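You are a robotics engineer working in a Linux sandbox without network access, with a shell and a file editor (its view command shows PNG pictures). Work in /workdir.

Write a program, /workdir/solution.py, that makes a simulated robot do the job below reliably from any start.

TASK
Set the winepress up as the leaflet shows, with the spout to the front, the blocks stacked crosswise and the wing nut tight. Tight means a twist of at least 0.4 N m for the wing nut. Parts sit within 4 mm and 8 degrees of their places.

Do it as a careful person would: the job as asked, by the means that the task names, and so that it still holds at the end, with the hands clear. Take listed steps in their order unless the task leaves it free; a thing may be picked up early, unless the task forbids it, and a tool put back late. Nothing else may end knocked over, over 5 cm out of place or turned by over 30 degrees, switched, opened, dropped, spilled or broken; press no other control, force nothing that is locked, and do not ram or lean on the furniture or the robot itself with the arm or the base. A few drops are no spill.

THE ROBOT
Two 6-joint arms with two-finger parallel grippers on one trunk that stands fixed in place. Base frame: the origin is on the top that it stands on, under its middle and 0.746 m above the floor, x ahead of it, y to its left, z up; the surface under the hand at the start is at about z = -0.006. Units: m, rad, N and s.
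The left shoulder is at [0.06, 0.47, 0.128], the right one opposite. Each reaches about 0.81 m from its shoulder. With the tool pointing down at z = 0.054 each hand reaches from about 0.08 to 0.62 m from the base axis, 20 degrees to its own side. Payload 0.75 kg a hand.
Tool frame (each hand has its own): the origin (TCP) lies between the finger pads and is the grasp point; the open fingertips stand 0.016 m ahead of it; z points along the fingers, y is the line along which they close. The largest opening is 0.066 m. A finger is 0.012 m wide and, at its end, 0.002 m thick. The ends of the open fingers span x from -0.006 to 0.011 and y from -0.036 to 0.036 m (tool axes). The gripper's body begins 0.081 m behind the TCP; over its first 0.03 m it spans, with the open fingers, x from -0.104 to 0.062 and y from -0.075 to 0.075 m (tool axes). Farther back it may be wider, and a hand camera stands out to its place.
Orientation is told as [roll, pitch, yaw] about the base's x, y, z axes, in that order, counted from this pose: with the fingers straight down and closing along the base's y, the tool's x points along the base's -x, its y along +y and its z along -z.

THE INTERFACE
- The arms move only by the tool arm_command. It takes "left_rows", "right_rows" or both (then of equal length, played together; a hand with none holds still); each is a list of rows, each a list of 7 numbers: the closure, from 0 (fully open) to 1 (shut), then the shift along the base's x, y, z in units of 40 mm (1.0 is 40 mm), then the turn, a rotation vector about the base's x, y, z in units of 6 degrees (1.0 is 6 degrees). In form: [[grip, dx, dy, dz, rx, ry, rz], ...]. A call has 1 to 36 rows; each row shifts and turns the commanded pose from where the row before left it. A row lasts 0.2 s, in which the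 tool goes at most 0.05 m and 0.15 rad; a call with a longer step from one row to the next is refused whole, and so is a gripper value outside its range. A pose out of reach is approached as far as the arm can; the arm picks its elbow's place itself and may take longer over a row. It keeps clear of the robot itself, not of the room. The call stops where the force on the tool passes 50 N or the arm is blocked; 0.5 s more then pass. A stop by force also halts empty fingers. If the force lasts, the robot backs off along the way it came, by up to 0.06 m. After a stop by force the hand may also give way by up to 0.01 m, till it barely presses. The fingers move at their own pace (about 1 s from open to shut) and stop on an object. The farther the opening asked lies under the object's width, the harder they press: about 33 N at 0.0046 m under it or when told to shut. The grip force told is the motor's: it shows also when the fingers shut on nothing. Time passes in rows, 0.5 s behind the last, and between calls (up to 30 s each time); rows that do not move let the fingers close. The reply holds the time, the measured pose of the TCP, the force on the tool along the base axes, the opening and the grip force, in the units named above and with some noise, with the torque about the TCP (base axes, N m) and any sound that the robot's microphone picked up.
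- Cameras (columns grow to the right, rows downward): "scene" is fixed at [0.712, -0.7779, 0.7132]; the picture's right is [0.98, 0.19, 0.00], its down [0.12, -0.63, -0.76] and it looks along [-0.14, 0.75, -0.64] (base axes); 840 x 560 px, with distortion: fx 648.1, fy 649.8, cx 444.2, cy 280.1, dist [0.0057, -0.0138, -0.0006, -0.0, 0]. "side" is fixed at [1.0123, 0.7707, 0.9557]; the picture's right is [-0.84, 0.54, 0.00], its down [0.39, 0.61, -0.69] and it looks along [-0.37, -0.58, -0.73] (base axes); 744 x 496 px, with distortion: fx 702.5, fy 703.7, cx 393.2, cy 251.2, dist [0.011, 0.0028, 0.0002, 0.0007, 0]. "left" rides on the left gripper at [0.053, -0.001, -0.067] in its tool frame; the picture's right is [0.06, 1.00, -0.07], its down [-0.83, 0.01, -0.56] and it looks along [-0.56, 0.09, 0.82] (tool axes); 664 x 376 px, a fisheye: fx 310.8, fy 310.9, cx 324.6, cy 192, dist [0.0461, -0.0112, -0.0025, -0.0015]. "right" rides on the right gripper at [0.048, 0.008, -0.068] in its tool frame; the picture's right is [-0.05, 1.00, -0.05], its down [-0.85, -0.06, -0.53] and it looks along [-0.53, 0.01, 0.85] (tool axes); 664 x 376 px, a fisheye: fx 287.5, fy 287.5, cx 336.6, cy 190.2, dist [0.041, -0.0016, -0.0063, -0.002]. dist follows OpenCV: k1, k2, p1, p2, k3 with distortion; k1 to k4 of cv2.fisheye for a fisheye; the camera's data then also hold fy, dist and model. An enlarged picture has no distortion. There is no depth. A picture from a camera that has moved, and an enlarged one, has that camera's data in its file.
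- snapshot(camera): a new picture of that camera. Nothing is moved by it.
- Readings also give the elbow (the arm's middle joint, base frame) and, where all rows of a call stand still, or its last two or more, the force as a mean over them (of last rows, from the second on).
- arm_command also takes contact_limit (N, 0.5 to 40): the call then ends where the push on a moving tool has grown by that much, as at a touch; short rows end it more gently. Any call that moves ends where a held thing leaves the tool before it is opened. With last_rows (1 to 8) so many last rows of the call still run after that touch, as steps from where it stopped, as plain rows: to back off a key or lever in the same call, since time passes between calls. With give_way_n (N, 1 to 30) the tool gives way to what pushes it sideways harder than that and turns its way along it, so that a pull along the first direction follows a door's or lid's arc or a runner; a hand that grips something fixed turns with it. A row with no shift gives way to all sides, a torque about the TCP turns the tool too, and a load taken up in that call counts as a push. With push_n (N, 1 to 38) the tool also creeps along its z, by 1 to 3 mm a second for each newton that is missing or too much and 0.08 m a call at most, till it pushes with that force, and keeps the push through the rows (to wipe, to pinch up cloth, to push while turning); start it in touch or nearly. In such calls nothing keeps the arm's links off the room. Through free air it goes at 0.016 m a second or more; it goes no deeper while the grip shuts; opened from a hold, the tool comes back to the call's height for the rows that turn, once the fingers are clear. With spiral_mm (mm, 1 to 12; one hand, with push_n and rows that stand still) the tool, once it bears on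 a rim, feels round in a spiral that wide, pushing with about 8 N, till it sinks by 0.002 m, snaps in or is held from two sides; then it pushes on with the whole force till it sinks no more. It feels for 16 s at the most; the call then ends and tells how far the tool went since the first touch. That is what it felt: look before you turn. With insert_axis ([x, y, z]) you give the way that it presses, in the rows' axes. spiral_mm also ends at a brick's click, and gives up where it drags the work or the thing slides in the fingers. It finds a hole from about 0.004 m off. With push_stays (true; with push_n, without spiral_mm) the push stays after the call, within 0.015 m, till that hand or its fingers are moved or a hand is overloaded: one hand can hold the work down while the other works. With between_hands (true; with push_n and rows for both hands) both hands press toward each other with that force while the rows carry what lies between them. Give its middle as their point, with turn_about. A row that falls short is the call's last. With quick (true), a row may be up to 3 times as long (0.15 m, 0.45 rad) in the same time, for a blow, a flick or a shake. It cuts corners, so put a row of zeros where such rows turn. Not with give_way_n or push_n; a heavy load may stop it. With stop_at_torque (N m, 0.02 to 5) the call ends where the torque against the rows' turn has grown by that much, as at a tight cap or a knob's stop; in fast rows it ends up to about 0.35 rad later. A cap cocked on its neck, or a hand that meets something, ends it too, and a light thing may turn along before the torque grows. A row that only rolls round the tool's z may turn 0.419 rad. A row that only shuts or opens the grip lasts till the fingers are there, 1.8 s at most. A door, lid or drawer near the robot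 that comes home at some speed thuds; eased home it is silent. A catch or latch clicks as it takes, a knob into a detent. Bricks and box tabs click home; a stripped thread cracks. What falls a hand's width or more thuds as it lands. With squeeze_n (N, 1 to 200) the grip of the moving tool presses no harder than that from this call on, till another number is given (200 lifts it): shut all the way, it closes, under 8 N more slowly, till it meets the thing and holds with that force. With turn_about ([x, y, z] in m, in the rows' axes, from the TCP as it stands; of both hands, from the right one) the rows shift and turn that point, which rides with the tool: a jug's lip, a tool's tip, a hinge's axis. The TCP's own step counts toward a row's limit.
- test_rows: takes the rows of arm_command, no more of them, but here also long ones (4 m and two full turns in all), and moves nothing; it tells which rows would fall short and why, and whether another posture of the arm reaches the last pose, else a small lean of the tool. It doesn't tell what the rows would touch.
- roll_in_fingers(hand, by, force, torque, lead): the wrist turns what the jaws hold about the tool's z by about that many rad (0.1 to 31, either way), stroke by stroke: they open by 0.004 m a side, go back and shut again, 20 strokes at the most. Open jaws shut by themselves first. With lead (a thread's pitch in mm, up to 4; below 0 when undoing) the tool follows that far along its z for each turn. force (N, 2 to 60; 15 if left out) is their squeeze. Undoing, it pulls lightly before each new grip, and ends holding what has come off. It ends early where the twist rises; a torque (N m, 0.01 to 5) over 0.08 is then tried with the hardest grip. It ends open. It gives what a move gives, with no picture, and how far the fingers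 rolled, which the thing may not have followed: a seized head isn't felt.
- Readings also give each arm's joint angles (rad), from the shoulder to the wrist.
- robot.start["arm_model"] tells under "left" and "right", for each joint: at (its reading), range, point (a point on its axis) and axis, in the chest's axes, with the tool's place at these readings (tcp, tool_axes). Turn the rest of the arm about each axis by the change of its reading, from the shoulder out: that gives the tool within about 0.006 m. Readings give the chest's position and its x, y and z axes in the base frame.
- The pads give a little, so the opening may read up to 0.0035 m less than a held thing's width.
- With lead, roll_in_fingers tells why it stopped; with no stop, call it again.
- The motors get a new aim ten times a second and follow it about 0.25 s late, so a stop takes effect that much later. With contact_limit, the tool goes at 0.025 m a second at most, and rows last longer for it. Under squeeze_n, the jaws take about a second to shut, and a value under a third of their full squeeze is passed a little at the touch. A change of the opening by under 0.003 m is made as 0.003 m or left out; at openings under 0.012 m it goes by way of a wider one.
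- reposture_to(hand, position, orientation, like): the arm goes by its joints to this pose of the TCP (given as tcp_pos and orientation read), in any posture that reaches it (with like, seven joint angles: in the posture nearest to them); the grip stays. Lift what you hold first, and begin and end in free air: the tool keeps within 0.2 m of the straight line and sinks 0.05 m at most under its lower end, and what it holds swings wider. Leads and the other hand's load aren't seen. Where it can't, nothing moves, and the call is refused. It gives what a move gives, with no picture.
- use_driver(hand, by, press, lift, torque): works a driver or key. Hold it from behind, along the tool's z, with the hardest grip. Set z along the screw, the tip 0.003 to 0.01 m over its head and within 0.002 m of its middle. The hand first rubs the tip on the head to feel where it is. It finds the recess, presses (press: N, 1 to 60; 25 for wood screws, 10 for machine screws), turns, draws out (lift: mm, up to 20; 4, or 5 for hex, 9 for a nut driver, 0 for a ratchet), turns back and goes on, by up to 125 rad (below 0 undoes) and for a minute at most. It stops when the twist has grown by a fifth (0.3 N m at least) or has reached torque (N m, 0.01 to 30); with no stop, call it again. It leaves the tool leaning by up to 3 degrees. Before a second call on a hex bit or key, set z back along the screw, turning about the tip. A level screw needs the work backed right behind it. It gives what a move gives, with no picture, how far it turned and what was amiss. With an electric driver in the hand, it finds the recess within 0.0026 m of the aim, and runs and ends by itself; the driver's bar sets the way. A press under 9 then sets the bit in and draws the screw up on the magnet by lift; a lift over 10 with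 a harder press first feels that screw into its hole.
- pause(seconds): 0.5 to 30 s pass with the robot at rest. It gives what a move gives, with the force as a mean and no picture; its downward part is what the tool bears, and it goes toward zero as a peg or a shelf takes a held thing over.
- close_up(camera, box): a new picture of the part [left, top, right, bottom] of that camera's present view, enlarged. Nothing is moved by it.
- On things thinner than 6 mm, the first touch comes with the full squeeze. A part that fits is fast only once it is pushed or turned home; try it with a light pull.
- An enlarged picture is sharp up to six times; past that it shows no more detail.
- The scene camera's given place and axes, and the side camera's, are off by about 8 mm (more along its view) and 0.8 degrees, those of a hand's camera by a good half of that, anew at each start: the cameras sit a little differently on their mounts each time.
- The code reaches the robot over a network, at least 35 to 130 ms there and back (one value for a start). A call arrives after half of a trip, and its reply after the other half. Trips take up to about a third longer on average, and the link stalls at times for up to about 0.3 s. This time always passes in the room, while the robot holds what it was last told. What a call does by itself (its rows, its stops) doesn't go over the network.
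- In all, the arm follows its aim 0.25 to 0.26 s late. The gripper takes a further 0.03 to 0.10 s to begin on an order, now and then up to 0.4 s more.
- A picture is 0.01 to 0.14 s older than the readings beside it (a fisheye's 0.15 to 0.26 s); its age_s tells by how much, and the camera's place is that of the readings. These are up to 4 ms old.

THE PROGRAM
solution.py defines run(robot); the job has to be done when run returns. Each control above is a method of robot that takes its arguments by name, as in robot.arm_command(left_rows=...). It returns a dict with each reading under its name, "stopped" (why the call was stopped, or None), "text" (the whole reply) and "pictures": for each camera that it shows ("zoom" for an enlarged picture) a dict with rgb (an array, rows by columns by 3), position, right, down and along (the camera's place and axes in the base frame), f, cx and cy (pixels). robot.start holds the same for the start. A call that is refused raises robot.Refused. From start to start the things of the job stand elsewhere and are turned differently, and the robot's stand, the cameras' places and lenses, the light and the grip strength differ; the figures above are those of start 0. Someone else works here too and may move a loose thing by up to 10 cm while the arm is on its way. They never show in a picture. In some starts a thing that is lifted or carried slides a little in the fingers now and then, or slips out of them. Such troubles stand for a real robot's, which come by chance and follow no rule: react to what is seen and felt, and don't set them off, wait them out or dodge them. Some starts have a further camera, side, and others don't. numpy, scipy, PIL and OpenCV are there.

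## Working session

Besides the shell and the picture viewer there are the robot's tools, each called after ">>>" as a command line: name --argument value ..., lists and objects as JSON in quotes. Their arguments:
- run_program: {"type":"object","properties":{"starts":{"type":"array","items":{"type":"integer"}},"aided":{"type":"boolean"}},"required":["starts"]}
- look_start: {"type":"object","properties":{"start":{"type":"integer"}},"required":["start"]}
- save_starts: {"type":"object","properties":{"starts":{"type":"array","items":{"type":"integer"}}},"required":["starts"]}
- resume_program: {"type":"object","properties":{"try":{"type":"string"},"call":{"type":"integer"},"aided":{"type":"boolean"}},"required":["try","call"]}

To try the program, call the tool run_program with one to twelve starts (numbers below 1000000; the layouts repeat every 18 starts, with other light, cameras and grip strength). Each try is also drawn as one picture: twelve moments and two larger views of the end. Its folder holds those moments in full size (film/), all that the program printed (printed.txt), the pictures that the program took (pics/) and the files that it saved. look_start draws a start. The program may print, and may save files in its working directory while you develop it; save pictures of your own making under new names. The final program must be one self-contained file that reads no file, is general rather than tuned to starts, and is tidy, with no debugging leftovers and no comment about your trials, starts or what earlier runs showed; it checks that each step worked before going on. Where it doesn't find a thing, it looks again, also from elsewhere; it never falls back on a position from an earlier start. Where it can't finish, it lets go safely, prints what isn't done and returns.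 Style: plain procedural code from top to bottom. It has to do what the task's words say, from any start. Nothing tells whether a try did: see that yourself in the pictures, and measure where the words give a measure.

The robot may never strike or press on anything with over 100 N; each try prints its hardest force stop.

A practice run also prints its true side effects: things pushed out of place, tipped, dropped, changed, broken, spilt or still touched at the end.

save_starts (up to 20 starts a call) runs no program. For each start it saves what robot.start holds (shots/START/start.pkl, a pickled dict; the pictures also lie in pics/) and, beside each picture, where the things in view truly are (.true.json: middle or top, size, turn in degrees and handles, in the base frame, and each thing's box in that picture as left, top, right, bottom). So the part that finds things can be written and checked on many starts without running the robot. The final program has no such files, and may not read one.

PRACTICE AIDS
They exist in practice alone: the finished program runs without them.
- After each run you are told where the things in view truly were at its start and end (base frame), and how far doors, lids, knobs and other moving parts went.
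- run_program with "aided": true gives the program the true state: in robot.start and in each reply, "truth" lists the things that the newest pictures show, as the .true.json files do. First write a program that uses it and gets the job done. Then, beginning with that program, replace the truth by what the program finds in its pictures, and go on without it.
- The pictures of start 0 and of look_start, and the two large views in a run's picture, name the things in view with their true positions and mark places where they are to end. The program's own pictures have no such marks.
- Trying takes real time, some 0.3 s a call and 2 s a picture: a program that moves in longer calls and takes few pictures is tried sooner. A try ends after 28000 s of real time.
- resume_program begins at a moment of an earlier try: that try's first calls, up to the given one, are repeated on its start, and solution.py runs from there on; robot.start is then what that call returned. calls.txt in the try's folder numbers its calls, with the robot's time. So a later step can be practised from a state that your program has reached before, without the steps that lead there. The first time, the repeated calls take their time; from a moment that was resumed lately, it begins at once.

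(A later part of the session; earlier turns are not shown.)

```bash
cd /workdir && cat src/h_nut.py
```

```text
# ---------------------------------------------------------------- sliding the stand

def slide_costs(shifts):
    """For each shift of the stand a cost that grows with its length, near other things and near the board's edge."""
    outline, tree = np.vstack([skin("stand")[:300], swept((0.085, 0.05), np.arange(0, 6.3, 0.15))]), obstacles("stand")
    free = np.min([tree.query(apply(frame(shifts * part) @ place("stand"), outline), distance_upper_bound=0.05)[0].min(1) for part in (0.5, 1)], 0)
    feet = apply(frame(shifts) @ place("stand"), swept((0.095 * scale(), 0), LEGS * DEG))
    return 0.3 * norm(shifts) + 0.015 * (norm(shifts) > 0.001) + 3 * np.maximum(0.03 - free, 0) + ~over_board(feet, 0.014).all(1)


def reach_to(hand, shifts):
    return norm((place("stand")[:3, 3] + shifts - SHOULDER[hand])[..., :2])


def sliding_grip(way):
    """The hand and the grip that best take the stand through these poses."""
    (level, costs), tree, found = grips("stand"), obstacles("stand"), [(12, None, None)]
    for hand in HANDS:
        tools = way[:, None] @ level
        total = costs + strain(joints_for(hand, np.concatenate([tools, backed_off(tools)]))).max(0)
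        usable = np.flatnonzero(np.isfinite(total))
        if len(usable):
            total[usable] += grip_crowding("stand", way[0], hand, tools[0, usable], 0, tree)
            found.append((total.min(), hand, level[total.argmin()]))
    return min(found, key=lambda choice: choice[0])[1:]


def slide_stand(shift):
    """Slides the bare stand by its spindle, and looks at it every few centimetres. The aim leads by what the drag holds back."""
    way = frame(np.linspace(0, 1, int(norm(shift) / 0.06) + 2)[:, None] * shift) @ place("stand")
    hand, grip = sliding_grip(way)
    if hand is None:
        raise Trouble("there is no free grip on the stand")
    stand_by(other(hand), [raised(pose @ grip, height) for pose in way for height in (0, 0.1)])
    grasp("stand", hand, grip)
    poses, lag = way[1:] @ inverse(way[0]) @ tool(hand), np.zeros(3)
    for pose in [*poses, poses[-1]]:
        before, aim = tool(hand), frame(lag) @ pose
        glide(hand, aim, 0.005)
        lag = (difference(aim, tool(hand)) * FLAT)[:3] / 2
        state["belief"]["stand"] = nudged(before, difference(tool(hand), before) * FLAT) @ inverse(before) @ place("stand")
        loosen(["stand"], 0.003 * SLID)
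        loosen(known(("board", "stand", *PARTS)), 0.002 * FLAT)
        if not sees("stand", hand, "scene"):
            raise Trouble("the stand did not come along")
    release(hand, "stand")
    loosen(["stand"], 0.002 * SLID)
    sees("stand", hand, other(hand), "scene")


def shut_in(name, shift):
    """Whether a block would be much harder to take once the stand is shifted and bears the pan and the basket."""
    poses, present = aside(name, place("stand")[:3, 3] + shift), saved()
    now = best_plan(name, inverse(place("stand")) @ poses)[0]
    state["belief"]["stand"] = frame(shift) @ place("stand")
    for part in known(("pan", "basket")):
        state["belief"][part] = on_stand(places(part)[0][0])
    later = best_plan(name, inverse(place("stand")) @ poses)[0]
    state.update(present)
    return later > now + 2


def slide_between_arms():
    """Slides the stand to where both arms reach over it, the one with the basket best. A block that it would shut in is moved first."""
    shifts = np.array([(x, y, 0) for x in range(-12, 13) for y in range(-12, 13) if np.hypot(x, y) < 12.5]) * 0.01
    near, far = [reach_to(hand, shifts) for hand in sorted(HANDS, key=lambda hand: norm(SHOULDER[hand] - middle_of("basket")))]
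    shift = shifts[(2 * np.maximum(near - 0.58, 0) + np.maximum(far - 0.625, 0) + slide_costs(shifts)).argmin()]
    for name in sorted(known(BLOCKS), key=lambda name: (not carrier(name), from_spindle(name)))[:2]:
        if carrier(name) or shut_in(name, shift):
            move_aside(name, place("stand")[:3, 3] + shift)
    if norm(shift) > 0.001:
        slide_stand(shift)


# ---------------------------------------------------------------- the nut

FINGERTIP = np.array([0.003, 0, 0.011])
PITCH = 0.0017 / (2 * np.pi)
THREAD = np.array([0, 0, PITCH, 0, 0, 1])
HOP, FORK, OVER_WINGS, PLAY = 0.028, 0.06, 0.06, 20 * DEG
TIGHT = 0.4


def cranking(stance, angles, height=0.0):
    """Tool poses that put the shut fingertips on the circle of the nut's wings, at these azimuths.

    A stance is the azimuth that the fingers point to, their tilt, and how much more they tilt on the far side.
    """
    azimuth, tilt, more = stance
    tips = place("nut")[:3, 3] + swept((0.035 * scale(), 0.026 * scale() + height), angles)
    return frame(tips) @ pointing(azimuth, tilt + more * np.cos(angles - azimuth)) @ frame(-FINGERTIP)


def crank(hand, stance, angles):
    """Sets the shut fingertips down beside a wing, leads them through these azimuths and takes them away."""
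    open_to(hand, 0)
    glide(hand, cranking(stance, angles, HOP)[0])
    settle(hand, cranking(stance, angles)[0], 0.004, 0.003)
    drive(hand, joints_for(hand, cranking(stance, np.r_[angles[1:], angles[-2:-6:-1]])))
    back_off(hand)


def points_nut():
    """Pushes the lying nut round until a wing points at the nearer shoulder. Tells whether there was a need and a way.

    A wing is pushed away where the arm reaches so far. Fingers that draw it near bear on its top, so that the nut
    pivots on its rim: it turns farther than they go, and may tip.
    """
    hand = min(HANDS, key=lambda hand: norm(place("nut")[:3, 3] - SHOULDER[hand]))
    far, tree, ways = bearing(hand, place("nut")[:3, 3]), obstacles("nut"), []
    off = wrapped(heading(place("nut")) - far, np.pi)
    for turning, drawn in product((off, off - np.sign(off) * np.pi), (False, True)):
        arc = np.linspace(abs(turning) + 42 * DEG, 17 * DEG + 0.4 * abs(turning) * drawn, int(abs(turning) / (8 * DEG)) + 5)
        angles = far + np.pi * drawn + np.sign(turning) * arc
        for tilt, more in np.array([(25, 0), (33, 0), (41, 0), (48, 0), (46, 6), (50, 6), (53, 6), (56, 7), (59, 7)]) * DEG:
            joints = joints_for(hand, cranking((far, tilt, more), angles))
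            if np.isfinite(strain(joints, 0.5)).all():
                cost = (strain(joints, 0.5) + 3 * crowding(hand, joints, 0, tree)).max() + (tilt + more) / (40 * DEG)
                ways += [(cost + abs(turning) * (1 + 3 * drawn), (far, tilt, more), angles)] if cost < 6 else []
    if abs(off) < 25 * DEG or not ways:
        return False
    _, stance, angles = min(ways, key=lambda way: way[0])
    stand_by(other(hand), cranking(stance, angles))
    open_to(hand, FULL_OPENING)
    travel(hand, backed_off(cranking(stance, angles)[0]))
    find_again("nut", hand)
    crank(hand, stance, angles)
    open_to(hand, FULL_OPENING)
    state["pushes"] += 1
    views = views_of("nut", hand, "scene")
    del state["belief"]["nut"]
    find_things(views[:1], views[1:])
    survey()
    return True


def over_nut(hand, roll, swing=0.0, back=0.0):
    """The tool astride the nut's hub, as upright as its reach allows.

    It is rolled clockwise about its own axis, swung clockwise about the spindle and drawn back by so much.
    """
    centre, tilts = place("nut")[:3, 3] + 0.025 * scale() * Z, np.arange(60) * DEG
    poses = frame(centre) @ pointing(bearing(hand, centre) - swing, tilts) @ frame(-back * Z)
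    return poses[(strain(joints_for(hand, poses), 0.6) + 100 * tilts).argmin()] @ about(Z, roll) @ frame(-0.002 * X)


def sees_nut(hand, *further):
    """Whether the nut has turned with the fingers. It also learns whether the press has."""
    loosen(["nut"], [0.0002, 0.0002, 0.0002, 0.004, 0.004, 0.1])
    loosen(stack(), [0.001, 0.001, 0, 0.002, 0.002, 0.03])
    return follow(["stand"], views_of("stand", hand, *further, radius=0.2)).get("nut", 0) >= GOOD_MATCH


def nut_gap():
    """How far the nut is seen to be over the plate."""
    return difference(place("nut"), place("plate"))[2] - 0.023 * scale()


def spin(hand):
    """Pushes one wing of the free nut away from the arm, by half a turn at most and not quite down to the plate."""
    far = bearing(hand, place("nut")[:3, 3])
    wing = (heading(place("nut")) - far - 25 * DEG) % np.pi + 25 * DEG
    turning = min(wing, (nut_gap() - 0.0004) / PITCH)
    angles = far + wing + np.linspace(42 * DEG, 17 * DEG - turning, int(turning / (8 * DEG)) + 5)
    stances = [(far, tilt * DEG, 8 * DEG) for tilt in range(20, 60, 2)]
    costs = [strain(joints_for(hand, cranking(stance, angles, HOP)), 0.3).max() + 100 * stance[1] for stance in stances]
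    crank(hand, stances[np.argmin(costs)], angles)
    state["belief"]["nut"] = nudged(place("nut"), -turning * THREAD)
    if not sees_nut(hand, other(hand), "scene"):
        raise Trouble("the nut has not turned with the fingers")


def nut_torque(hand):
    """The clockwise torque on the nut, beyond the joints' friction: the mean of what the wrist and the whole arm tell."""
    torques, joints = motor_torques(hand), read_joints(hand)
    load = torques - np.clip(torques, *torque_bounds(hand, joints))
    return (load[5] - np.linalg.solve(jacobian(hand, joints).T, load)[5]) / 2


def wind(hand):
    """Turns the nut through one stroke, with the open fingers against both wings. Gives the torques felt.

    The whole hand swings round the spindle, so that the fingers do not slide on the wings. That ends well past the
    torque asked, or where the whole press turns.
    """
    swings = np.arange(-25, 26, 5) * DEG
    roll = (bearing(hand, place("nut")[:3, 3]) - heading(place("nut"))) % np.pi - 100 * DEG
    drive(hand, route(hand, [read_joints(hand), joints_for(hand, over_nut(hand, roll - PLAY, swings[0], OVER_WINGS))], 0.03))
    settle(hand, over_nut(hand, roll - PLAY, swings[0], 0.04), 0.003, 0.005)
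    settle(hand, over_nut(hand, roll - PLAY, swings[0]), 0.0015)
    before, torques = place("stand"), []
    for swing, pose in zip(swings, [over_nut(hand, roll, swing) for swing in swings]):
        glide(hand, pose, 0.05)
        state["belief"]["nut"] = nudged(place("nut"), -5 * DEG * (len(torques) > 1) * THREAD)
        torques.append(nut_torque(hand))
        astray = norm(difference(tool(hand), over_nut(hand, roll, swing))[:3]) > 0.009 or max(torques) > TIGHT / 2 and not sees_nut(hand, "scene")
        if astray or torques[-1] > 2 * TIGHT or abs(difference(place("stand"), before)[5]) > 7 * DEG:
            break
    glide(hand, over_nut(hand, roll - PLAY, swing))
    glide(hand, over_nut(hand, roll - PLAY, swing, OVER_WINGS))
    if not sees_nut(hand, other(hand), "scene"):
        raise Trouble("the nut has not turned with the fingers")
    return torques[1:]


def tighten():
    """Winds the nut down to the plate and on. Gives the torque that it took there, as felt in at least two steps."""
    hand = min(HANDS, key=lambda hand: reach_to(hand, 0))
    stand_by(other(hand), [over_nut(hand, 0)])
    open_to(hand, FORK)
    travel(hand, over_nut(hand, 0, 0, OVER_WINGS))
    find_again("stand", hand)
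    check_turn("nut", views_of("nut", hand, other(hand), "scene"))
    for _ in range(20):
        if nut_gap() > 0.0007:
            spin(hand)
    open_to(hand, FORK)
    before, torques = place("stand"), [0.0, 0.0]
    for _ in range(14):
        torques += wind(hand)
        if sorted(torques)[-2] > 1.5 * TIGHT or abs(difference(place("stand"), before)[5]) > 18 * DEG:
            break
    if nut_gap() > 0.003:
        raise Trouble("the nut has not come down to the plate")
    return sorted(torques)[-2]
```

```bash
cd /workdir && export OMP_NUM_THREADS=1 OPENBLAS_NUM_THREADS=1 && python3 - <<'EOF'
exec(open('dev/ed.py').read())
sub("abs(gap + 0.0015 - width * scale()) < 0.004","abs(gap - width * scale()) < 0.0055")
sub('''def pick(name, hand, grip):''','''def squared(hand):
    """The pose in the fingers of a part that was taken with a sideways lean, once the pads have turned it their way."""
    pose = state["belief"][held(hand)]
    return frame(PAD, turn(0.85 * pose[1, 2] * np.cross(Y, pose[:3, 2]))) @ frame(-PAD) @ pose


def pick(name, hand, grip):''')
sub('''        weigh(hand)
    check_hold(hand)''','''        state["belief"][name] = squared(hand) if name in MOONS + BLOCKS else state["belief"][name]
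        weigh(hand)
    check_hold(hand)''')
EOF
grep -n "^MOONS\|^BLOCKS\|^LOOSE_FITS" src/*.py; grep -n -A3 "^def turn" src/*.py; cat dev/fake.py | head -60
```

```text
src/b_shapes.py:38:MOONS = ("moon 1", "moon 2")
src/b_shapes.py:39:BLOCKS = ("block 1", "block 2", "block 3", "block 4")
src/b_shapes.py:40:LOOSE_FITS = MOONS + BLOCKS
src/a_geometry.py:20:def turn(vector):
src/a_geometry.py-21-    return Rotation.from_rotvec(vector).as_matrix()
src/a_geometry.py-22-
src/a_geometry.py-23-
# fake.py N...: runs the whole program with perfect arms and sight (planning and control flow only)
exec(open('dev/off.py').read())
class Refused(Exception): pass
def setq(h,q):
    p=links(h,q)[2]; r={k:v for k,v in state['reply'].items() if k not in HANDS}
    state['reply']=dict(r,**{f'{h}_tcp_pos':p[:3,3],f'{h}_orientation':Rotation.from_matrix((p@FINGERS_DOWN)[:3,:3]).as_euler('xyz'),f'{h}_joint angles':np.insert(q*JOINT_SIGNS[h],2,0)})
def drive(h,path): assert np.isfinite(np.array(path)).all(),'nan path'; setq(h,np.array(path[-1])); N[0]+=1
def send(h,steps):
    state['reply']=dict(state['reply'],**{f'{h}_finger_gap':max((1-state['closure'][h])*.066,WIDTHS[kind(G[0])][0]*scale()-.001 if G[0] else 0)})
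_grasp=grasp; G=[None]; N=[0]; OUT=[]
def grasp(n,h,g):
    G[0]=n; OUT.append(f"{'>' if carrier(n) else n[:2]}{h[0].upper()}{np.degrees(np.arccos(min(1,-g[2,2]))):.0f}")
    q=joints_for(h,np.array([place(n)@g,backed_off(place(n)@g)])); 
    for k in known(THINGS[1:]):
        if k!=n:
            c,r=body(h,q,opening_for(n)); d=(cKDTree(apply(place(k),skin(k))).query(c)[0]-r).min()
            if d<.006 and n not in stack(): OUT.append(f'<{k[:2]}{"*"*(k in stack())}{d*1e3:.0f}>')
    try: _grasp(n,h,g)
    finally: G[0]=None
_put_down=put_down
def put_down(*a): OUT.append('~'); _put_down(*a)
_best=best_plan
def best_plan(*a):
    r=_best(*a)
    if r[0]>4: OUT.append('(%.1f)'%r[0])
    return r
def picture(c,*a): return dict(camera=c,reply=state['reply'])
def learn(v,*a):
    m=dict.fromkeys(known(THINGS[2:]),.7); state['matches'].update(m); return m
def fit(*a): pass
def jumped(*a): return {}
def best_turned(n,p,v,*a):
    if n!='nut' or n in stack(): return p
    OUT.append('point'); h=min(HANDS,key=lambda h:norm(p[:3,3]-SHOULDER[h])); return p@about(Z,bearing(h,p[:3,3])-heading(p))
def prepared(*a): pass
def weigh(h): pass
def paleness(v): return [2,1,1]
def find_things(*a):
    state['belief']['size'][0]=s
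    for k in THINGS[2:]:
        if not known([k]): assume(k,best_turned(k,T[k][0],0) if state['pushes'] else T[k][0],[.001]*6)
def find_board(v): assume('board',T['board'][0],[.001]*6)
def find_leaflet(v): assume('leaflet',T['leaflet'][0],[.001]*6)
TW=[0]
def nut_torque(h): return max(0,-(difference(place('nut'),place('plate'))[2]-.023*scale())/PITCH/DEG*.012)
def fake(n):
    global T,s
    st,T,s=start_of(n); t=time.time(); OUT.clear(); N[0]=TW[0]=0
    run(types.SimpleNamespace(start=st,Refused=Refused)); _print(n,*OUT,N[0],'moves %.0fs'%(time.time()-t),flush=True)
_print=print
def print(a): OUT.append('OK' if 'is set up' in a else '['+a+']')
exec(open(os.environ['PATCH']).read() if 'PATCH' in os.environ else '')
if __name__=='__main__':
    for n in sys.argv[1:]: fake(int(n))
```

```bash
cd /workdir && export OMP_NUM_THREADS=1 OPENBLAS_NUM_THREADS=1 && python3 - <<'EOF'
exec(open('dev/ed.py').read())
sub('''        state["belief"][name] = squared(hand) if name in MOONS + BLOCKS else state["belief"][name]
''','''        if name in LOOSE_FITS:
            state["belief"][name] = squared(hand)
''')
EOF
python3 build.py dev/tools.py dev/hooks.py && (timeout 500 python3 dev/fake.py 17 2 & timeout 500 python3 dev/fake.py 11 10; wait)
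```

```text
11 stL52 paR45 baL45 (5.4) moR48 >L45 moR45 >L45 blL30 <ba*5> blL52 blL52 blL52 plL37 nuR45 OK 250 moves 56s
10 stL52 paR45 >L45 baL45 (6.5) moR20 (4.0) ~ moR61 (4.5) moR46 >L45 blL27 blL37 blL45 blL52 plL52 nuR61 OK 260 moves 62sTraceback (most recent call last):
  File "/workdir/dev/fake.py", line 2, in <module>
    exec(open('dev/off.py').read())
    ~~~~^^^^^^^^^^^^^^^^^^^^^^^^^^^
  File "<string>", line 4, in <module>
NameError: name 'np' is not defined
```

```bash
cd /workdir && export OMP_NUM_THREADS=1 OPENBLAS_NUM_THREADS=1 && head -5 dev/off.py | cut -c1-160; timeout 500 python3 dev/fake.py 17 2; python3 build.py dev/tools.py dev/hooks.py; grep -c "def squared" solution.py
```

```text
import os,sys,json,pickle,glob,time,types
os.system('python3 /workdir/build.py')
exec(compile(open('/workdir/dev/sol.py').read(),'/workdir/dev/sol.py','exec')); exec(compile(open('/workdir/dev/tools.py').read(),'/workdir/dev/tools.py','exec'
np.set_printoptions(precision=2,suppress=True,linewidth=220)
def start_of(n):
17 stL52 paR45 baL45 moR53 >L45 (5.5) moR48 >L45 blL37 blL52 blL37 blL52 plL37 nuR52 OK 255 moves 53s
2 stL52 paR45 baL45 moR27 ~ moR45 moR52 blL52 blL52 blL52 blL52 >R52 plL37 nuR61 OK 247 moves 92s
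1
```

>>> run_program --starts '[89,111,112,113,114,115,116,117,118,119,120,126]' --aided true

```text
start 89: the program ran to its end; ended at 1458 s after 845 calls; force stops 0; side effects: none; picture: runs/054_start89/film.png
truly, at the start (base frame, m): winepress stand middle [0.567, 0.01, 0.114], turned -98.0 degrees; juice pan middle [0.472, -0.23, 0.022], turned 132.0 degrees; pulp basket middle [0.45, 0.27, 0.045], turned -81.0 degrees; half moon board middle [0.549, -0.335, 0.023], turned 94.0 degrees; half moon board middle [0.642, -0.389, 0.023], turned -163.0 degrees; press block middle [0.545, 0.197, 0.018], turned -180.0 degrees; press block middle [0.563, 0.243, 0.018], turned 7.0 degrees; press block middle [0.561, 0.29, 0.018], turned -162.0 degrees; press block middle [0.519, 0.357, 0.018], turned 42.0 degrees; pressure plate middle [0.457, 0.442, 0.016], turned 164.0 degrees; wing nut middle [0.619, -0.171, 0.025], turned 95.0 degrees; yellow t-shirt middle [0.355, 0.734, 0.028], its own corners (two of the hem, then the upper outer ends) [[0.433, 0.745, -0.003], [0.362, 0.731, -0.003], [0.297, 0.828, -0.003], [0.416, 0.662, -0.003]], the middle of its top edge [0.269, 0.749, 0.001], 21% lying open; winepress leaflet middle [0.18, 0.015, 0.129], turned 97.0 degrees; winepress work board middle [0.503, 0.013, 0.002], turned 95.0 degrees
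truly, at the end (base frame, m): winepress stand middle [0.465, 0.037, 0.114], turned -95.0 degrees; juice pan middle [0.433, 0.04, 0.055], turned -95.0 degrees; pulp basket middle [0.445, 0.039, 0.082], turned -95.0 degrees; half moon board middle [0.441, 0.015, 0.117], turned -97.0 degrees; half moon board middle [0.448, 0.063, 0.117], turned 85.0 degrees; press block middle [0.468, 0.037, 0.141], turned 89.0 degrees; press block middle [0.424, 0.039, 0.141], turned -94.0 degrees; press block middle [0.444, 0.017, 0.161], turned 176.0 degrees; press block middle [0.448, 0.06, 0.161], turned -4.0 degrees; pressure plate middle [0.446, 0.038, 0.182], turned -10.0 degrees; wing nut middle [0.633, -0.153, 0.022], turned 82.0 degrees; winepress leaflet middle [0.18, 0.015, 0.129], turned 97.0 degrees; winepress work board middle [0.502, 0.013, 0.002], turned 95.0 degrees
Mishap: the right arm stopped: stopped in row 7 (right hand): the held thing left the tool; the commanded pose is now the measured one.
Mishap: no nut is to be found.
Mishap: no nut is to be found.
Mishap: no nut is to be found.
Mishap: no nut is to be found.
Mishap: no nut is to be found.
Mishap: no nut is to be found.
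Mishap: no nut is to be found.
Mishap: no nut is to be found.
Mishap: no nut is to be found.
Giving up: no nut is to be found.
Not done: the wing nut in place, the wing nut tight.

start 111: the program ran to its end; ended at 401 s after 229 calls; force stops 0; side effects: none; picture: runs/054_start111/film.png
truly, at the start (base frame, m): winepress stand middle [0.456, -0.024, 0.11], turned -3.0 degrees; juice pan middle [0.397, -0.271, 0.017], turned 124.0 degrees; pulp basket middle [0.433, 0.183, 0.04], turned -66.0 degrees; half moon board middle [0.317, -0.407, 0.017], turned -37.0 degrees; half moon board middle [0.555, -0.423, 0.017], turned -141.0 degrees; press block middle [0.544, 0.118, 0.013], turned 0.0 degrees; press block middle [0.554, 0.16, 0.013], turned 1.0 degrees; press block middle [0.545, 0.2, 0.013], turned -2.0 degrees; press block middle [0.549, 0.31, 0.013], turned -138.0 degrees; pressure plate middle [0.375, 0.389, 0.008], turned -144.0 degrees; wing nut middle [0.562, -0.216, 0.019], turned -34.0 degrees; winepress leaflet middle [0.171, -0.053, 0.123], turned 87.0 degrees; winepress work board middle [0.463, -0.048, -0.003], turned 88.0 degrees
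truly, at the end (base frame, m): winepress stand middle [0.415, 0.023, 0.11], turned -6.0 degrees; juice pan middle [0.407, 0.015, 0.05], turned -145.0 degrees; pulp basket middle [0.433, 0.186, 0.04], turned -66.0 degrees; half moon board middle [0.316, -0.404, 0.017], turned -37.0 degrees; half moon board middle [0.553, -0.42, 0.017], turned -141.0 degrees; press block middle [0.543, 0.121, 0.013], turned 0.0 degrees; press block middle [0.553, 0.163, 0.013], turned 1.0 degrees; press block middle [0.544, 0.203, 0.013], turned -2.0 degrees; press block middle [0.549, 0.313, 0.013], turned -139.0 degrees; pressure plate middle [0.375, 0.391, 0.008], turned -144.0 degrees; wing nut middle [0.561, -0.213, 0.019], turned -34.0 degrees; winepress leaflet middle [0.171, -0.053, 0.123], turned 87.0 degrees; winepress work board middle [0.462, -0.045, -0.003], turned 88.0 degrees
Mishap: the right arm stopped: stopped in row 8 (right hand): the held thing left the tool; the commanded pose is now the measured one.
Mishap: something is in the right hand's way.
Mishap: something is in the right hand's way.
Mishap: something is in the right hand's way.
Mishap: something is in the right hand's way.
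Mishap: something is in the right hand's way.
Mishap: something is in the right hand's way.
Mishap: the stand is not where it was.
Mishap: the stand is not where it was.
Mishap: the stand is not where it was.
Giving up: the stand is not where it was.
Not done: the pan in place, the basket in place, the half moons in place, the lower blocks in place, the upper blocks in place, the plate in place, the wing nut in place, the wing nut tight.

start 112: the program ran to its end; ended at 1265 s after 773 calls; force stops 0; side effects: none; picture: runs/054_start112/film.png
truly, at the start (base frame, m): winepress stand middle [0.512, -0.009, 0.109], turned 88.0 degrees; juice pan middle [0.469, -0.185, 0.018], turned 134.0 degrees; pulp basket middle [0.423, 0.228, 0.041], turned 10.0 degrees; half moon board middle [0.456, -0.37, 0.019], turned 138.0 degrees; half moon board middle [0.587, -0.409, 0.008], turned 107.0 degrees; press block middle [0.583, 0.185, 0.015], turned -5.0 degrees; press block middle [0.584, 0.232, 0.015], turned 168.0 degrees; press block middle [0.574, 0.274, 0.015], turned 1.0 degrees; press block middle [0.557, 0.307, 0.015], turned 178.0 degrees; pressure plate middle [0.548, 0.434, 0.011], turned -133.0 degrees; wing nut middle [0.619, -0.199, 0.021], turned -78.0 degrees; yellow t-shirt middle [0.372, 0.732, 0.025], its own corners (two of the hem, then the upper outer ends) [[0.45, 0.742, -0.005], [0.379, 0.729, -0.005], [0.316, 0.828, -0.006], [0.431, 0.659, -0.006]], the middle of its top edge [0.287, 0.75, -0.002], 21% lying open; winepress leaflet middle [0.191, 0.059, 0.126], turned 94.0 degrees; winepress work board middle [0.506, 0.014, -0.001], turned 91.0 degrees
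truly, at the end (base frame, m): winepress stand middle [0.463, 0.06, 0.109], turned 79.0 degrees; juice pan middle [0.494, 0.053, 0.051], turned 80.0 degrees; pulp basket middle [0.482, 0.056, 0.078], turned -101.0 degrees; half moon board middle [0.477, 0.033, 0.112], turned -101.0 degrees; half moon board middle [0.487, 0.08, 0.112], turned 78.0 degrees; press block middle [0.503, 0.052, 0.136], turned -105.0 degrees; press block middle [0.461, 0.061, 0.136], turned 77.0 degrees; press block middle [0.487, 0.077, 0.155], turned -14.0 degrees; press block middle [0.478, 0.035, 0.155], turned 165.0 degrees; pressure plate middle [0.482, 0.057, 0.176], turned 120.0 degrees; wing nut middle [0.481, 0.056, 0.204], turned 95.0 degrees; winepress leaflet middle [0.191, 0.059, 0.126], turned 94.0 degrees; winepress work board middle [0.507, 0.014, -0.001], turned 91.0 degrees
The winepress is set up, and its wing nut took 0.81 N m.

start 113: the program ran to its end; ended at 1450 s after 816 calls; force stops 0; side effects: none; picture: runs/054_start113/film.png
truly, at the start (base frame, m): winepress stand middle [0.437, 0.007, 0.112], turned 92.0 degrees; juice pan middle [0.443, -0.211, 0.022], turned -34.0 degrees; pulp basket middle [0.375, 0.232, 0.045], turned 124.0 degrees; half moon board middle [0.405, -0.383, 0.023], turned -157.0 degrees; half moon board middle [0.617, -0.29, 0.023], turned -171.0 degrees; press block middle [0.532, 0.137, 0.018], turned -169.0 degrees; press block middle [0.523, 0.215, 0.018], turned 1.0 degrees; press block middle [0.54, 0.28, 0.018], turned 169.0 degrees; press block middle [0.517, 0.335, 0.018], turned -22.0 degrees; pressure plate middle [0.374, 0.376, 0.02], turned 38.0 degrees; wing nut middle [0.619, -0.133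, 0.025], turned -81.0 degrees; winepress leaflet middle [0.195, -0.057, 0.13], turned 91.0 degrees; winepress work board middle [0.486, 0.003, 0.003], turned 96.0 degrees
truly, at the end (base frame, m): winepress stand middle [0.439, 0.008, 0.112], turned 91.0 degrees; juice pan middle [0.469, 0.008, 0.055], turned 91.0 degrees; pulp basket middle [0.457, 0.007, 0.082], turned -90.0 degrees; half moon board middle [0.458, 0.032, 0.115], turned 90.0 degrees; half moon board middle [0.458, -0.016, 0.115], turned -89.0 degrees; press block middle [0.479, 0.007, 0.139], turned 90.0 degrees; press block middle [0.435, 0.007, 0.139], turned -89.0 degrees; press block middle [0.457, 0.029, 0.158], turned -178.0 degrees; press block middle [0.457, -0.014, 0.158], turned 2.0 degrees; pressure plate middle [0.457, 0.007, 0.179], turned -52.0 degrees; wing nut middle [0.457, 0.008, 0.207], turned -120.0 degrees; winepress leaflet middle [0.195, -0.057, 0.13], turned 91.0 degrees; winepress work board middle [0.486, 0.003, 0.003], turned 96.0 degrees
Mishap: out of the left arm's reach.
The winepress is set up, and its wing nut took 0.74 N m.

start 114: the program ran to its end; ended at 1244 s after 704 calls; force stops 0; side effects: none; picture: runs/054_start114/film.png
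truly, at the start (base frame, m): winepress stand middle [0.452, 0.033, 0.114], turned 104.0 degrees; juice pan middle [0.437, -0.166, 0.022], turned 8.0 degrees; pulp basket middle [0.435, 0.273, 0.045], turned -140.0 degrees; half moon board middle [0.438, -0.371, 0.018], turned -17.0 degrees; half moon board middle [0.593, -0.322, 0.023], turned 42.0 degrees; press block middle [0.592, 0.207, 0.018], turned 12.0 degrees; press block middle [0.548, 0.25, 0.018], turned 8.0 degrees; press block middle [0.573, 0.326, 0.018], turned 30.0 degrees; press block middle [0.573, 0.382, 0.018], turned 7.0 degrees; pressure plate middle [0.466, 0.421, 0.019], turned 150.0 degrees; wing nut middle [0.587, -0.068, 0.025], turned -174.0 degrees; yellow t-shirt middle [0.396, 0.792, 0.028], its own corners (two of the hem, then the upper outer ends) [[0.475, 0.797, -0.002], [0.403, 0.788, -0.002], [0.347, 0.89, -0.003], [0.452, 0.716, -0.003]], the middle of its top edge [0.313, 0.814, 0.001], 21% lying open; winepress leaflet middle [0.193, 0.148, 0.129], turned 92.0 degrees; winepress work board middle [0.492, 0.053, 0.002], turned 90.0 degrees
truly, at the end (base frame, m): winepress stand middle [0.457, 0.053, 0.114], turned 103.0 degrees; juice pan middle [0.488, 0.06, 0.056], turned 103.0 degrees; pulp basket middle [0.476, 0.057, 0.083], turned -77.0 degrees; half moon board middle [0.47, 0.081, 0.117], turned 103.0 degrees; half moon board middle [0.482, 0.034, 0.117], turned -77.0 degrees; press block middle [0.453, 0.053, 0.142], turned -75.0 degrees; press block middle [0.496, 0.063, 0.142], turned -76.0 degrees; press block middle [0.471, 0.079, 0.162], turned 14.0 degrees; press block middle [0.481, 0.036, 0.161], turned -166.0 degrees; pressure plate middle [0.477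, 0.058, 0.183], turned -1.0 degrees; wing nut middle [0.476, 0.057, 0.211], turned 23.0 degrees; winepress leaflet middle [0.193, 0.148, 0.129], turned 92.0 degrees; winepress work board middle [0.492, 0.054, 0.002], turned 90.0 degrees
The winepress is set up, and its wing nut took 0.61 N m.

start 115: the program ran to its end; ended at 1266 s after 732 calls; force stops 0; side effects: none; picture: runs/054_start115/film.png
truly, at the start (base frame, m): winepress stand middle [0.521, -0.056, 0.111], turned 172.0 degrees; juice pan middle [0.422, -0.236, 0.021], turned -108.0 degrees; pulp basket middle [0.405, 0.268, 0.044], turned -127.0 degrees; half moon board middle [0.607, -0.473, 0.011], turned 101.0 degrees; half moon board middle [0.429, -0.428, 0.022], turned -117.0 degrees; press block middle [0.566, 0.096, 0.017], turned -22.0 degrees; press block middle [0.589, 0.153, 0.017], turned 157.0 degrees; press block middle [0.577, 0.215, 0.017], turned -21.0 degrees; press block middle [0.594, 0.281, 0.017], turned 2.0 degrees; pressure plate middle [0.419, 0.398, 0.013], turned 98.0 degrees; wing nut middle [0.602, -0.252, 0.024], turned -169.0 degrees; winepress leaflet middle [0.206, -0.126, 0.129], turned 89.0 degrees; winepress work board middle [0.503, -0.041, 0.002], turned 87.0 degrees
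truly, at the end (base frame, m): winepress stand middle [0.445, 0.011, 0.111], turned -177.0 degrees; juice pan middle [0.444, 0.043, 0.054], turned -177.0 degrees; pulp basket middle [0.444, 0.03, 0.08], turned -177.0 degrees; half moon board middle [0.421, 0.028, 0.114], turned -177.0 degrees; half moon board middle [0.467, 0.031, 0.114], turned 2.0 degrees; press block middle [0.465, 0.031, 0.157], turned -86.0 degrees; press block middle [0.443, 0.051, 0.138], turned -174.0 degrees; press block middle [0.446, 0.009, 0.138], turned 4.0 degrees; press block middle [0.423, 0.028, 0.157], turned -87.0 degrees; pressure plate middle [0.445, 0.029, 0.178], turned -67.0 degrees; wing nut middle [0.444, 0.03, 0.206], turned 3.0 degrees; winepress leaflet middle [0.206, -0.126, 0.129], turned 89.0 degrees; winepress work board middle [0.492, -0.033, 0.002], turned 87.0 degrees
The winepress is set up, and its wing nut took 0.81 N m.

start 116: the program ran to its end; ended at 1232 s after 738 calls; force stops 0; side effects: none; picture: runs/054_start116/film.png
truly, at the start (base frame, m): winepress stand middle [0.452, -0.035, 0.11], turned 98.0 degrees; juice pan middle [0.475, -0.207, 0.019], turned -46.0 degrees; pulp basket middle [0.377, 0.213, 0.042], turned 76.0 degrees; half moon board middle [0.479, -0.347, 0.02], turned -164.0 degrees; half moon board middle [0.625, -0.33, 0.02], turned 36.0 degrees; press block middle [0.546, 0.136, 0.015], turned -10.0 degrees; press block middle [0.514, 0.206, 0.015], turned 27.0 degrees; press block middle [0.553, 0.259, 0.015], turned -4.0 degrees; press block middle [0.517, 0.3, 0.015], turned -167.0 degrees; pressure plate middle [0.381, 0.376, 0.017], turned -128.0 degrees; wing nut middle [0.604, -0.098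, 0.022], turned -136.0 degrees; winepress leaflet middle [0.172, -0.042, 0.126], turned 98.0 degrees; winepress work board middle [0.484, -0.006, 0.0], turned 96.0 degrees
truly, at the end (base frame, m): winepress stand middle [0.412, 0.02, 0.11], turned 97.0 degrees; juice pan middle [0.444, 0.023, 0.052], turned 98.0 degrees; pulp basket middle [0.43, 0.022, 0.079], turned 97.0 degrees; half moon board middle [0.434, -0.003, 0.113], turned -83.0 degrees; half moon board middle [0.428, 0.045, 0.113], turned 97.0 degrees; press block middle [0.451, 0.024, 0.137], turned -82.0 degrees; press block middle [0.409, 0.018, 0.137], turned -82.0 degrees; press block middle [0.427, 0.042, 0.156], turned 8.0 degrees; press block middle [0.432, 0.0, 0.156], turned 9.0 degrees; pressure plate middle [0.43, 0.021, 0.177], turned -109.0 degrees; wing nut middle [0.431, 0.022, 0.205], turned 52.0 degrees; winepress leaflet middle [0.172, -0.042, 0.126], turned 98.0 degrees; winepress work board middle [0.484, -0.006, 0.0], turned 96.0 degrees
The winepress is set up, and its wing nut took 0.65 N m.

start 117: the program ran to its end; ended at 310 s after 190 calls; force stops 1, the hardest at 50 N; side effects: cider basket is still touched; picture: runs/054_start117/film.png
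truly, at the start (base frame, m): winepress stand middle [0.451, -0.058, 0.112], turned 105.0 degrees; juice pan middle [0.463, -0.235, 0.022], turned -136.0 degrees; pulp basket middle [0.403, 0.158, 0.045], turned -93.0 degrees; half moon board middle [0.427, -0.408, 0.023], turned 55.0 degrees; half moon board middle [0.591, -0.281, 0.023], turned -162.0 degrees; press block middle [0.522, 0.101, 0.018], turned -38.0 degrees; press block middle [0.525, 0.174, 0.018], turned 8.0 degrees; press block middle [0.556, 0.221, 0.018], turned 158.0 degrees; press block middle [0.535, 0.292, 0.018], turned 142.0 degrees; pressure plate middle [0.319, 0.32, 0.019], turned 168.0 degrees; wing nut middle [0.596, -0.109, 0.025], turned -110.0 degrees; winepress leaflet middle [0.206, -0.112, 0.129], turned 90.0 degrees; winepress work board middle [0.49, -0.044, 0.002], turned 95.0 degrees
truly, at the end (base frame, m): winepress stand middle [0.424, -0.033, 0.112], turned 107.0 degrees; juice pan middle [0.454, -0.025, 0.055], turned 109.0 degrees; pulp basket middle [0.446, -0.033, 0.206], turned -72.0 degrees; half moon board middle [0.427, -0.408, 0.023], turned 55.0 degrees; half moon board middle [0.591, -0.281, 0.023], turned -162.0 degrees; press block middle [0.522, 0.101, 0.018], turned -38.0 degrees; press block middle [0.525, 0.174, 0.018], turned 8.0 degrees; press block middle [0.556, 0.22, 0.018], turned 158.0 degrees; press block middle [0.535, 0.292, 0.018], turned 142.0 degrees; pressure plate middle [0.32, 0.32, 0.019], turned 168.0 degrees; wing nut middle [0.596, -0.109, 0.025], turned -110.0 degrees; winepress leaflet middle [0.206, -0.112, 0.129], turned 90.0 degrees; winepress work board middle [0.491, -0.044, 0.002], turned 95.0 degrees
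Mishap: the right arm stopped: stopped in row 8 (right hand): the held thing left the tool; the commanded pose is now the measured one.
Mishap: something is in the left hand's way.
Mishap: the left arm stopped: stopped in row 4 (left hand): the force on the tool passed its limit at 50 N (the readings are from after the stop); the commanded pose is now the measured one.
Mishap: no free way for the left arm.
Mishap: out of the left arm's reach.
Mishap: out of the left arm's reach.
Mishap: out of the left arm's reach.
Mishap: out of the left arm's reach.
Mishap: out of the left arm's reach.
Mishap: out of the left arm's reach.
Mishap: out of the left arm's reach.
Giving up: out of the left arm's reach.
Mishap: out of the left arm's reach.
Mishap: out of the left arm's reach.
Mishap: out of the left arm's reach.
Mishap: out of the left arm's reach.
Mishap: out of the left arm's reach.
Mishap: out of the left arm's reach.
Mishap: out of the left arm's reach.
Mishap: out of the left arm's reach.
Mishap: out of the left arm's reach.
Mishap: out of the left arm's reach.
The hands are not clear: out of the left arm's reach.
Not done: the basket in place, the half moons in place, the lower blocks in place, the upper blocks in place, the plate in place, the wing nut in place, the wing nut tight.

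start 118: the program ran to its end; ended at 1214 s after 733 calls; force stops 0; side effects: none; picture: runs/054_start118/film.png
truly, at the start (base frame, m): winepress stand middle [0.474, 0.101, 0.114], turned 98.0 degrees; juice pan middle [0.472, -0.122, 0.022], turned -122.0 degrees; pulp basket middle [0.39, 0.351, 0.045], turned 92.0 degrees; half moon board middle [0.457, -0.33, 0.017], turned -67.0 degrees; half moon board middle [0.628, -0.275, 0.023], turned 23.0 degrees; press block middle [0.576, 0.265, 0.018], turned 4.0 degrees; press block middle [0.586, 0.321, 0.018], turned -147.0 degrees; press block middle [0.582, 0.366, 0.018], turned 25.0 degrees; press block middle [0.54, 0.43, 0.018], turned 46.0 degrees; pressure plate middle [0.577, 0.512, 0.019], turned 167.0 degrees; wing nut middle [0.632, -0.082, 0.025], turned -5.0 degrees; winepress leaflet middle [0.192, 0.053, 0.129], turned 88.0 degrees; winepress work board middle [0.513, 0.106, 0.002], turned 94.0 degrees
truly, at the end (base frame, m): winepress stand middle [0.447, 0.063, 0.114], turned 93.0 degrees; juice pan middle [0.478, 0.064, 0.055], turned 92.0 degrees; pulp basket middle [0.466, 0.064, 0.082], turned 92.0 degrees; half moon board middle [0.465, 0.088, 0.116], turned 92.0 degrees; half moon board middle [0.467, 0.041, 0.116], turned -88.0 degrees; press block middle [0.443, 0.063, 0.141], turned -89.0 degrees; press block middle [0.485, 0.064, 0.141], turned 91.0 degrees; press block middle [0.464, 0.084, 0.16], turned 1.0 degrees; press block middle [0.465, 0.041, 0.16], turned 2.0 degrees; pressure plate middle [0.464, 0.063, 0.181], turned -179.0 degrees; wing nut middle [0.465, 0.064, 0.209], turned -177.0 degrees; winepress leaflet middle [0.192,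 0.053, 0.129], turned 88.0 degrees; winepress work board middle [0.513, 0.106, 0.002], turned 94.0 degrees
The winepress is set up, and its wing nut took 0.79 N m.

start 119: the program ran to its end; ended at 1238 s after 734 calls; force stops 0; side effects: none; picture: runs/054_start119/film.png
truly, at the start (base frame, m): winepress stand middle [0.427, 0.027, 0.108], turned 75.0 degrees; juice pan middle [0.386, -0.165, 0.016], turned 160.0 degrees; pulp basket middle [0.409, 0.264, 0.039], turned 150.0 degrees; half moon board middle [0.415, -0.376, 0.015], turned -18.0 degrees; half moon board middle [0.59, -0.267, 0.017], turned 25.0 degrees; press block middle [0.549, 0.196, 0.012], turned 7.0 degrees; press block middle [0.54, 0.257, 0.012], turned -178.0 degrees; press block middle [0.572, 0.296, 0.012], turned 5.0 degrees; press block middle [0.536, 0.366, 0.012], turned 11.0 degrees; pressure plate middle [0.402, 0.426, 0.014], turned -92.0 degrees; wing nut middle [0.574, -0.066, 0.019], turned -174.0 degrees; winepress leaflet middle [0.186, -0.035, 0.123], turned 90.0 degrees; yellow t-shirt middle [0.39, 0.766, 0.022], its own corners (two of the hem, then the upper outer ends) [[0.469, 0.771, -0.008], [0.397, 0.762, -0.008], [0.34, 0.864, -0.008], [0.445, 0.689, -0.008]], the middle of its top edge [0.306, 0.788, -0.004], 21% lying open; winepress work board middle [0.481, 0.038, -0.003], turned 88.0 degrees
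truly, at the end (base frame, m): winepress stand middle [0.425, 0.041, 0.108], turned 70.0 degrees; juice pan middle [0.456, 0.031, 0.05], turned 70.0 degrees; pulp basket middle [0.443, 0.036, 0.077], turned 70.0 degrees; half moon board middle [0.452, 0.059, 0.111], turned 70.0 degrees; half moon board middle [0.433, 0.014, 0.111], turned -112.0 degrees; press block middle [0.421, 0.044, 0.135], turned -116.0 degrees; press block middle [0.462, 0.028, 0.135], turned 69.0 degrees; press block middle [0.45, 0.055, 0.155], turned -23.0 degrees; press block middle [0.433, 0.013, 0.155], turned -23.0 degrees; pressure plate middle [0.442, 0.034, 0.176], turned -70.0 degrees; wing nut middle [0.443, 0.034, 0.204], turned 102.0 degrees; winepress leaflet middle [0.186, -0.035, 0.123], turned 90.0 degrees; winepress work board middle [0.481, 0.038, -0.003], turned 88.0 degrees
Mishap: the basket is not where it was.
The winepress is set up, and its wing nut took 0.84 N m.

start 120: the program ran to its end; ended at 1425 s after 817 calls; force stops 0; side effects: none; picture: runs/054_start120/film.png
truly, at the start (base frame, m): winepress stand middle [0.554, -0.023, 0.11], turned -107.0 degrees; juice pan middle [0.403, -0.363, 0.02], turned 12.0 degrees; pulp basket middle [0.451, 0.172, 0.043], turned -88.0 degrees; half moon board middle [0.631, -0.229, 0.021], turned 155.0 degrees; half moon board middle [0.58, -0.422, 0.017], turned -29.0 degrees; press block middle [0.615, 0.153, 0.017], turned 11.0 degrees; press block middle [0.565, 0.229, 0.017], turned 5.0 degrees; press block middle [0.576, 0.267, 0.017], turned 4.0 degrees; press block middle [0.571, 0.322, 0.017], turned 147.0 degrees; pressure plate middle [0.445, 0.368, 0.018], turned 158.0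 degrees; wing nut middle [0.641, -0.127, 0.023], turned 120.0 degrees; winepress leaflet middle [0.2, -0.045, 0.128], turned 89.0 degrees; winepress work board middle [0.526, -0.003, 0.001], turned 94.0 degrees
truly, at the end (base frame, m): winepress stand middle [0.486, -0.017, 0.11], turned -114.0 degrees; juice pan middle [0.458, -0.006, 0.053], turned -115.0 degrees; pulp basket middle [0.469, -0.011, 0.079], turned 65.0 degrees; half moon board middle [0.459, -0.031, 0.112], turned -114.0 degrees; half moon board middle [0.479, 0.011, 0.112], turned 65.0 degrees; press block middle [0.489, -0.02, 0.136], turned -115.0 degrees; press block middle [0.45, -0.002, 0.136], turned -114.0 degrees; press block middle [0.46, -0.03, 0.155], turned -25.0 degrees; press block middle [0.479, 0.008, 0.155], turned 155.0 degrees; pressure plate middle [0.47, -0.01, 0.175], turned 41.0 degrees; wing nut middle [0.469, -0.01, 0.202], turned -180.0 degrees; winepress leaflet middle [0.2, -0.045, 0.128], turned 89.0 degrees; winepress work board middle [0.526, -0.002, 0.001], turned 94.0 degrees
Mishap: the basket is not where it was.
The winepress is set up, and its wing nut took 0.73 N m.

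start 126: the program ran to its end; ended at 1194 s after 715 calls; force stops 0; side effects: none; picture: runs/054_start126/film.png
truly, at the start (base frame, m): winepress stand middle [0.538, -0.009, 0.104], turned 5.0 degrees; juice pan middle [0.444, -0.222, 0.018], turned 35.0 degrees; pulp basket middle [0.449, 0.2, 0.04], turned -92.0 degrees; half moon board middle [0.401, -0.367, 0.019], turned 171.0 degrees; half moon board middle [0.49, -0.36, 0.019], turned 34.0 degrees; press block middle [0.582, 0.139, 0.014], turned 179.0 degrees; press block middle [0.57, 0.207, 0.014], turned -11.0 degrees; press block middle [0.596, 0.25, 0.014], turned -4.0 degrees; press block middle [0.591, 0.343, 0.014], turned 160.0 degrees; pressure plate middle [0.563, 0.425, 0.012], turned 142.0 degrees; wing nut middle [0.608, -0.147, 0.021], turned -43.0 degrees; winepress leaflet middle [0.221, 0.088, 0.126], turned 84.0 degrees; winepress work board middle [0.508, -0.005, -0.001], turned 88.0 degrees
truly, at the end (base frame, m): winepress stand middle [0.446, 0.027, 0.104], turned 1.0 degrees; juice pan middle [0.447, -0.002, 0.049], turned 1.0 degrees; pulp basket middle [0.448, 0.01, 0.075], turned -178.0 degrees; half moon board middle [0.471, 0.009, 0.107], turned 1.0 degrees; half moon board middle [0.424, 0.009, 0.107], turned -179.0 degrees; press block middle [0.445, 0.03, 0.13], turned -179.0 degrees; press block middle [0.447, -0.012, 0.13], turned -178.0 degrees; press block middle [0.467, 0.01, 0.148], turned -88.0 degrees; press block middle [0.425, 0.009, 0.148], turned 91.0 degrees; pressure plate middle [0.447, 0.009, 0.168], turned 21.0 degrees; wing nut middle [0.446, 0.01, 0.195], turned 5.0 degrees; winepress leaflet middle [0.221,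 0.088, 0.126], turned 84.0 degrees; winepress work board middle [0.508, -0.005, -0.001], turned 88.0 degrees
The winepress is set up, and its wing nut took 0.68 N m.
```

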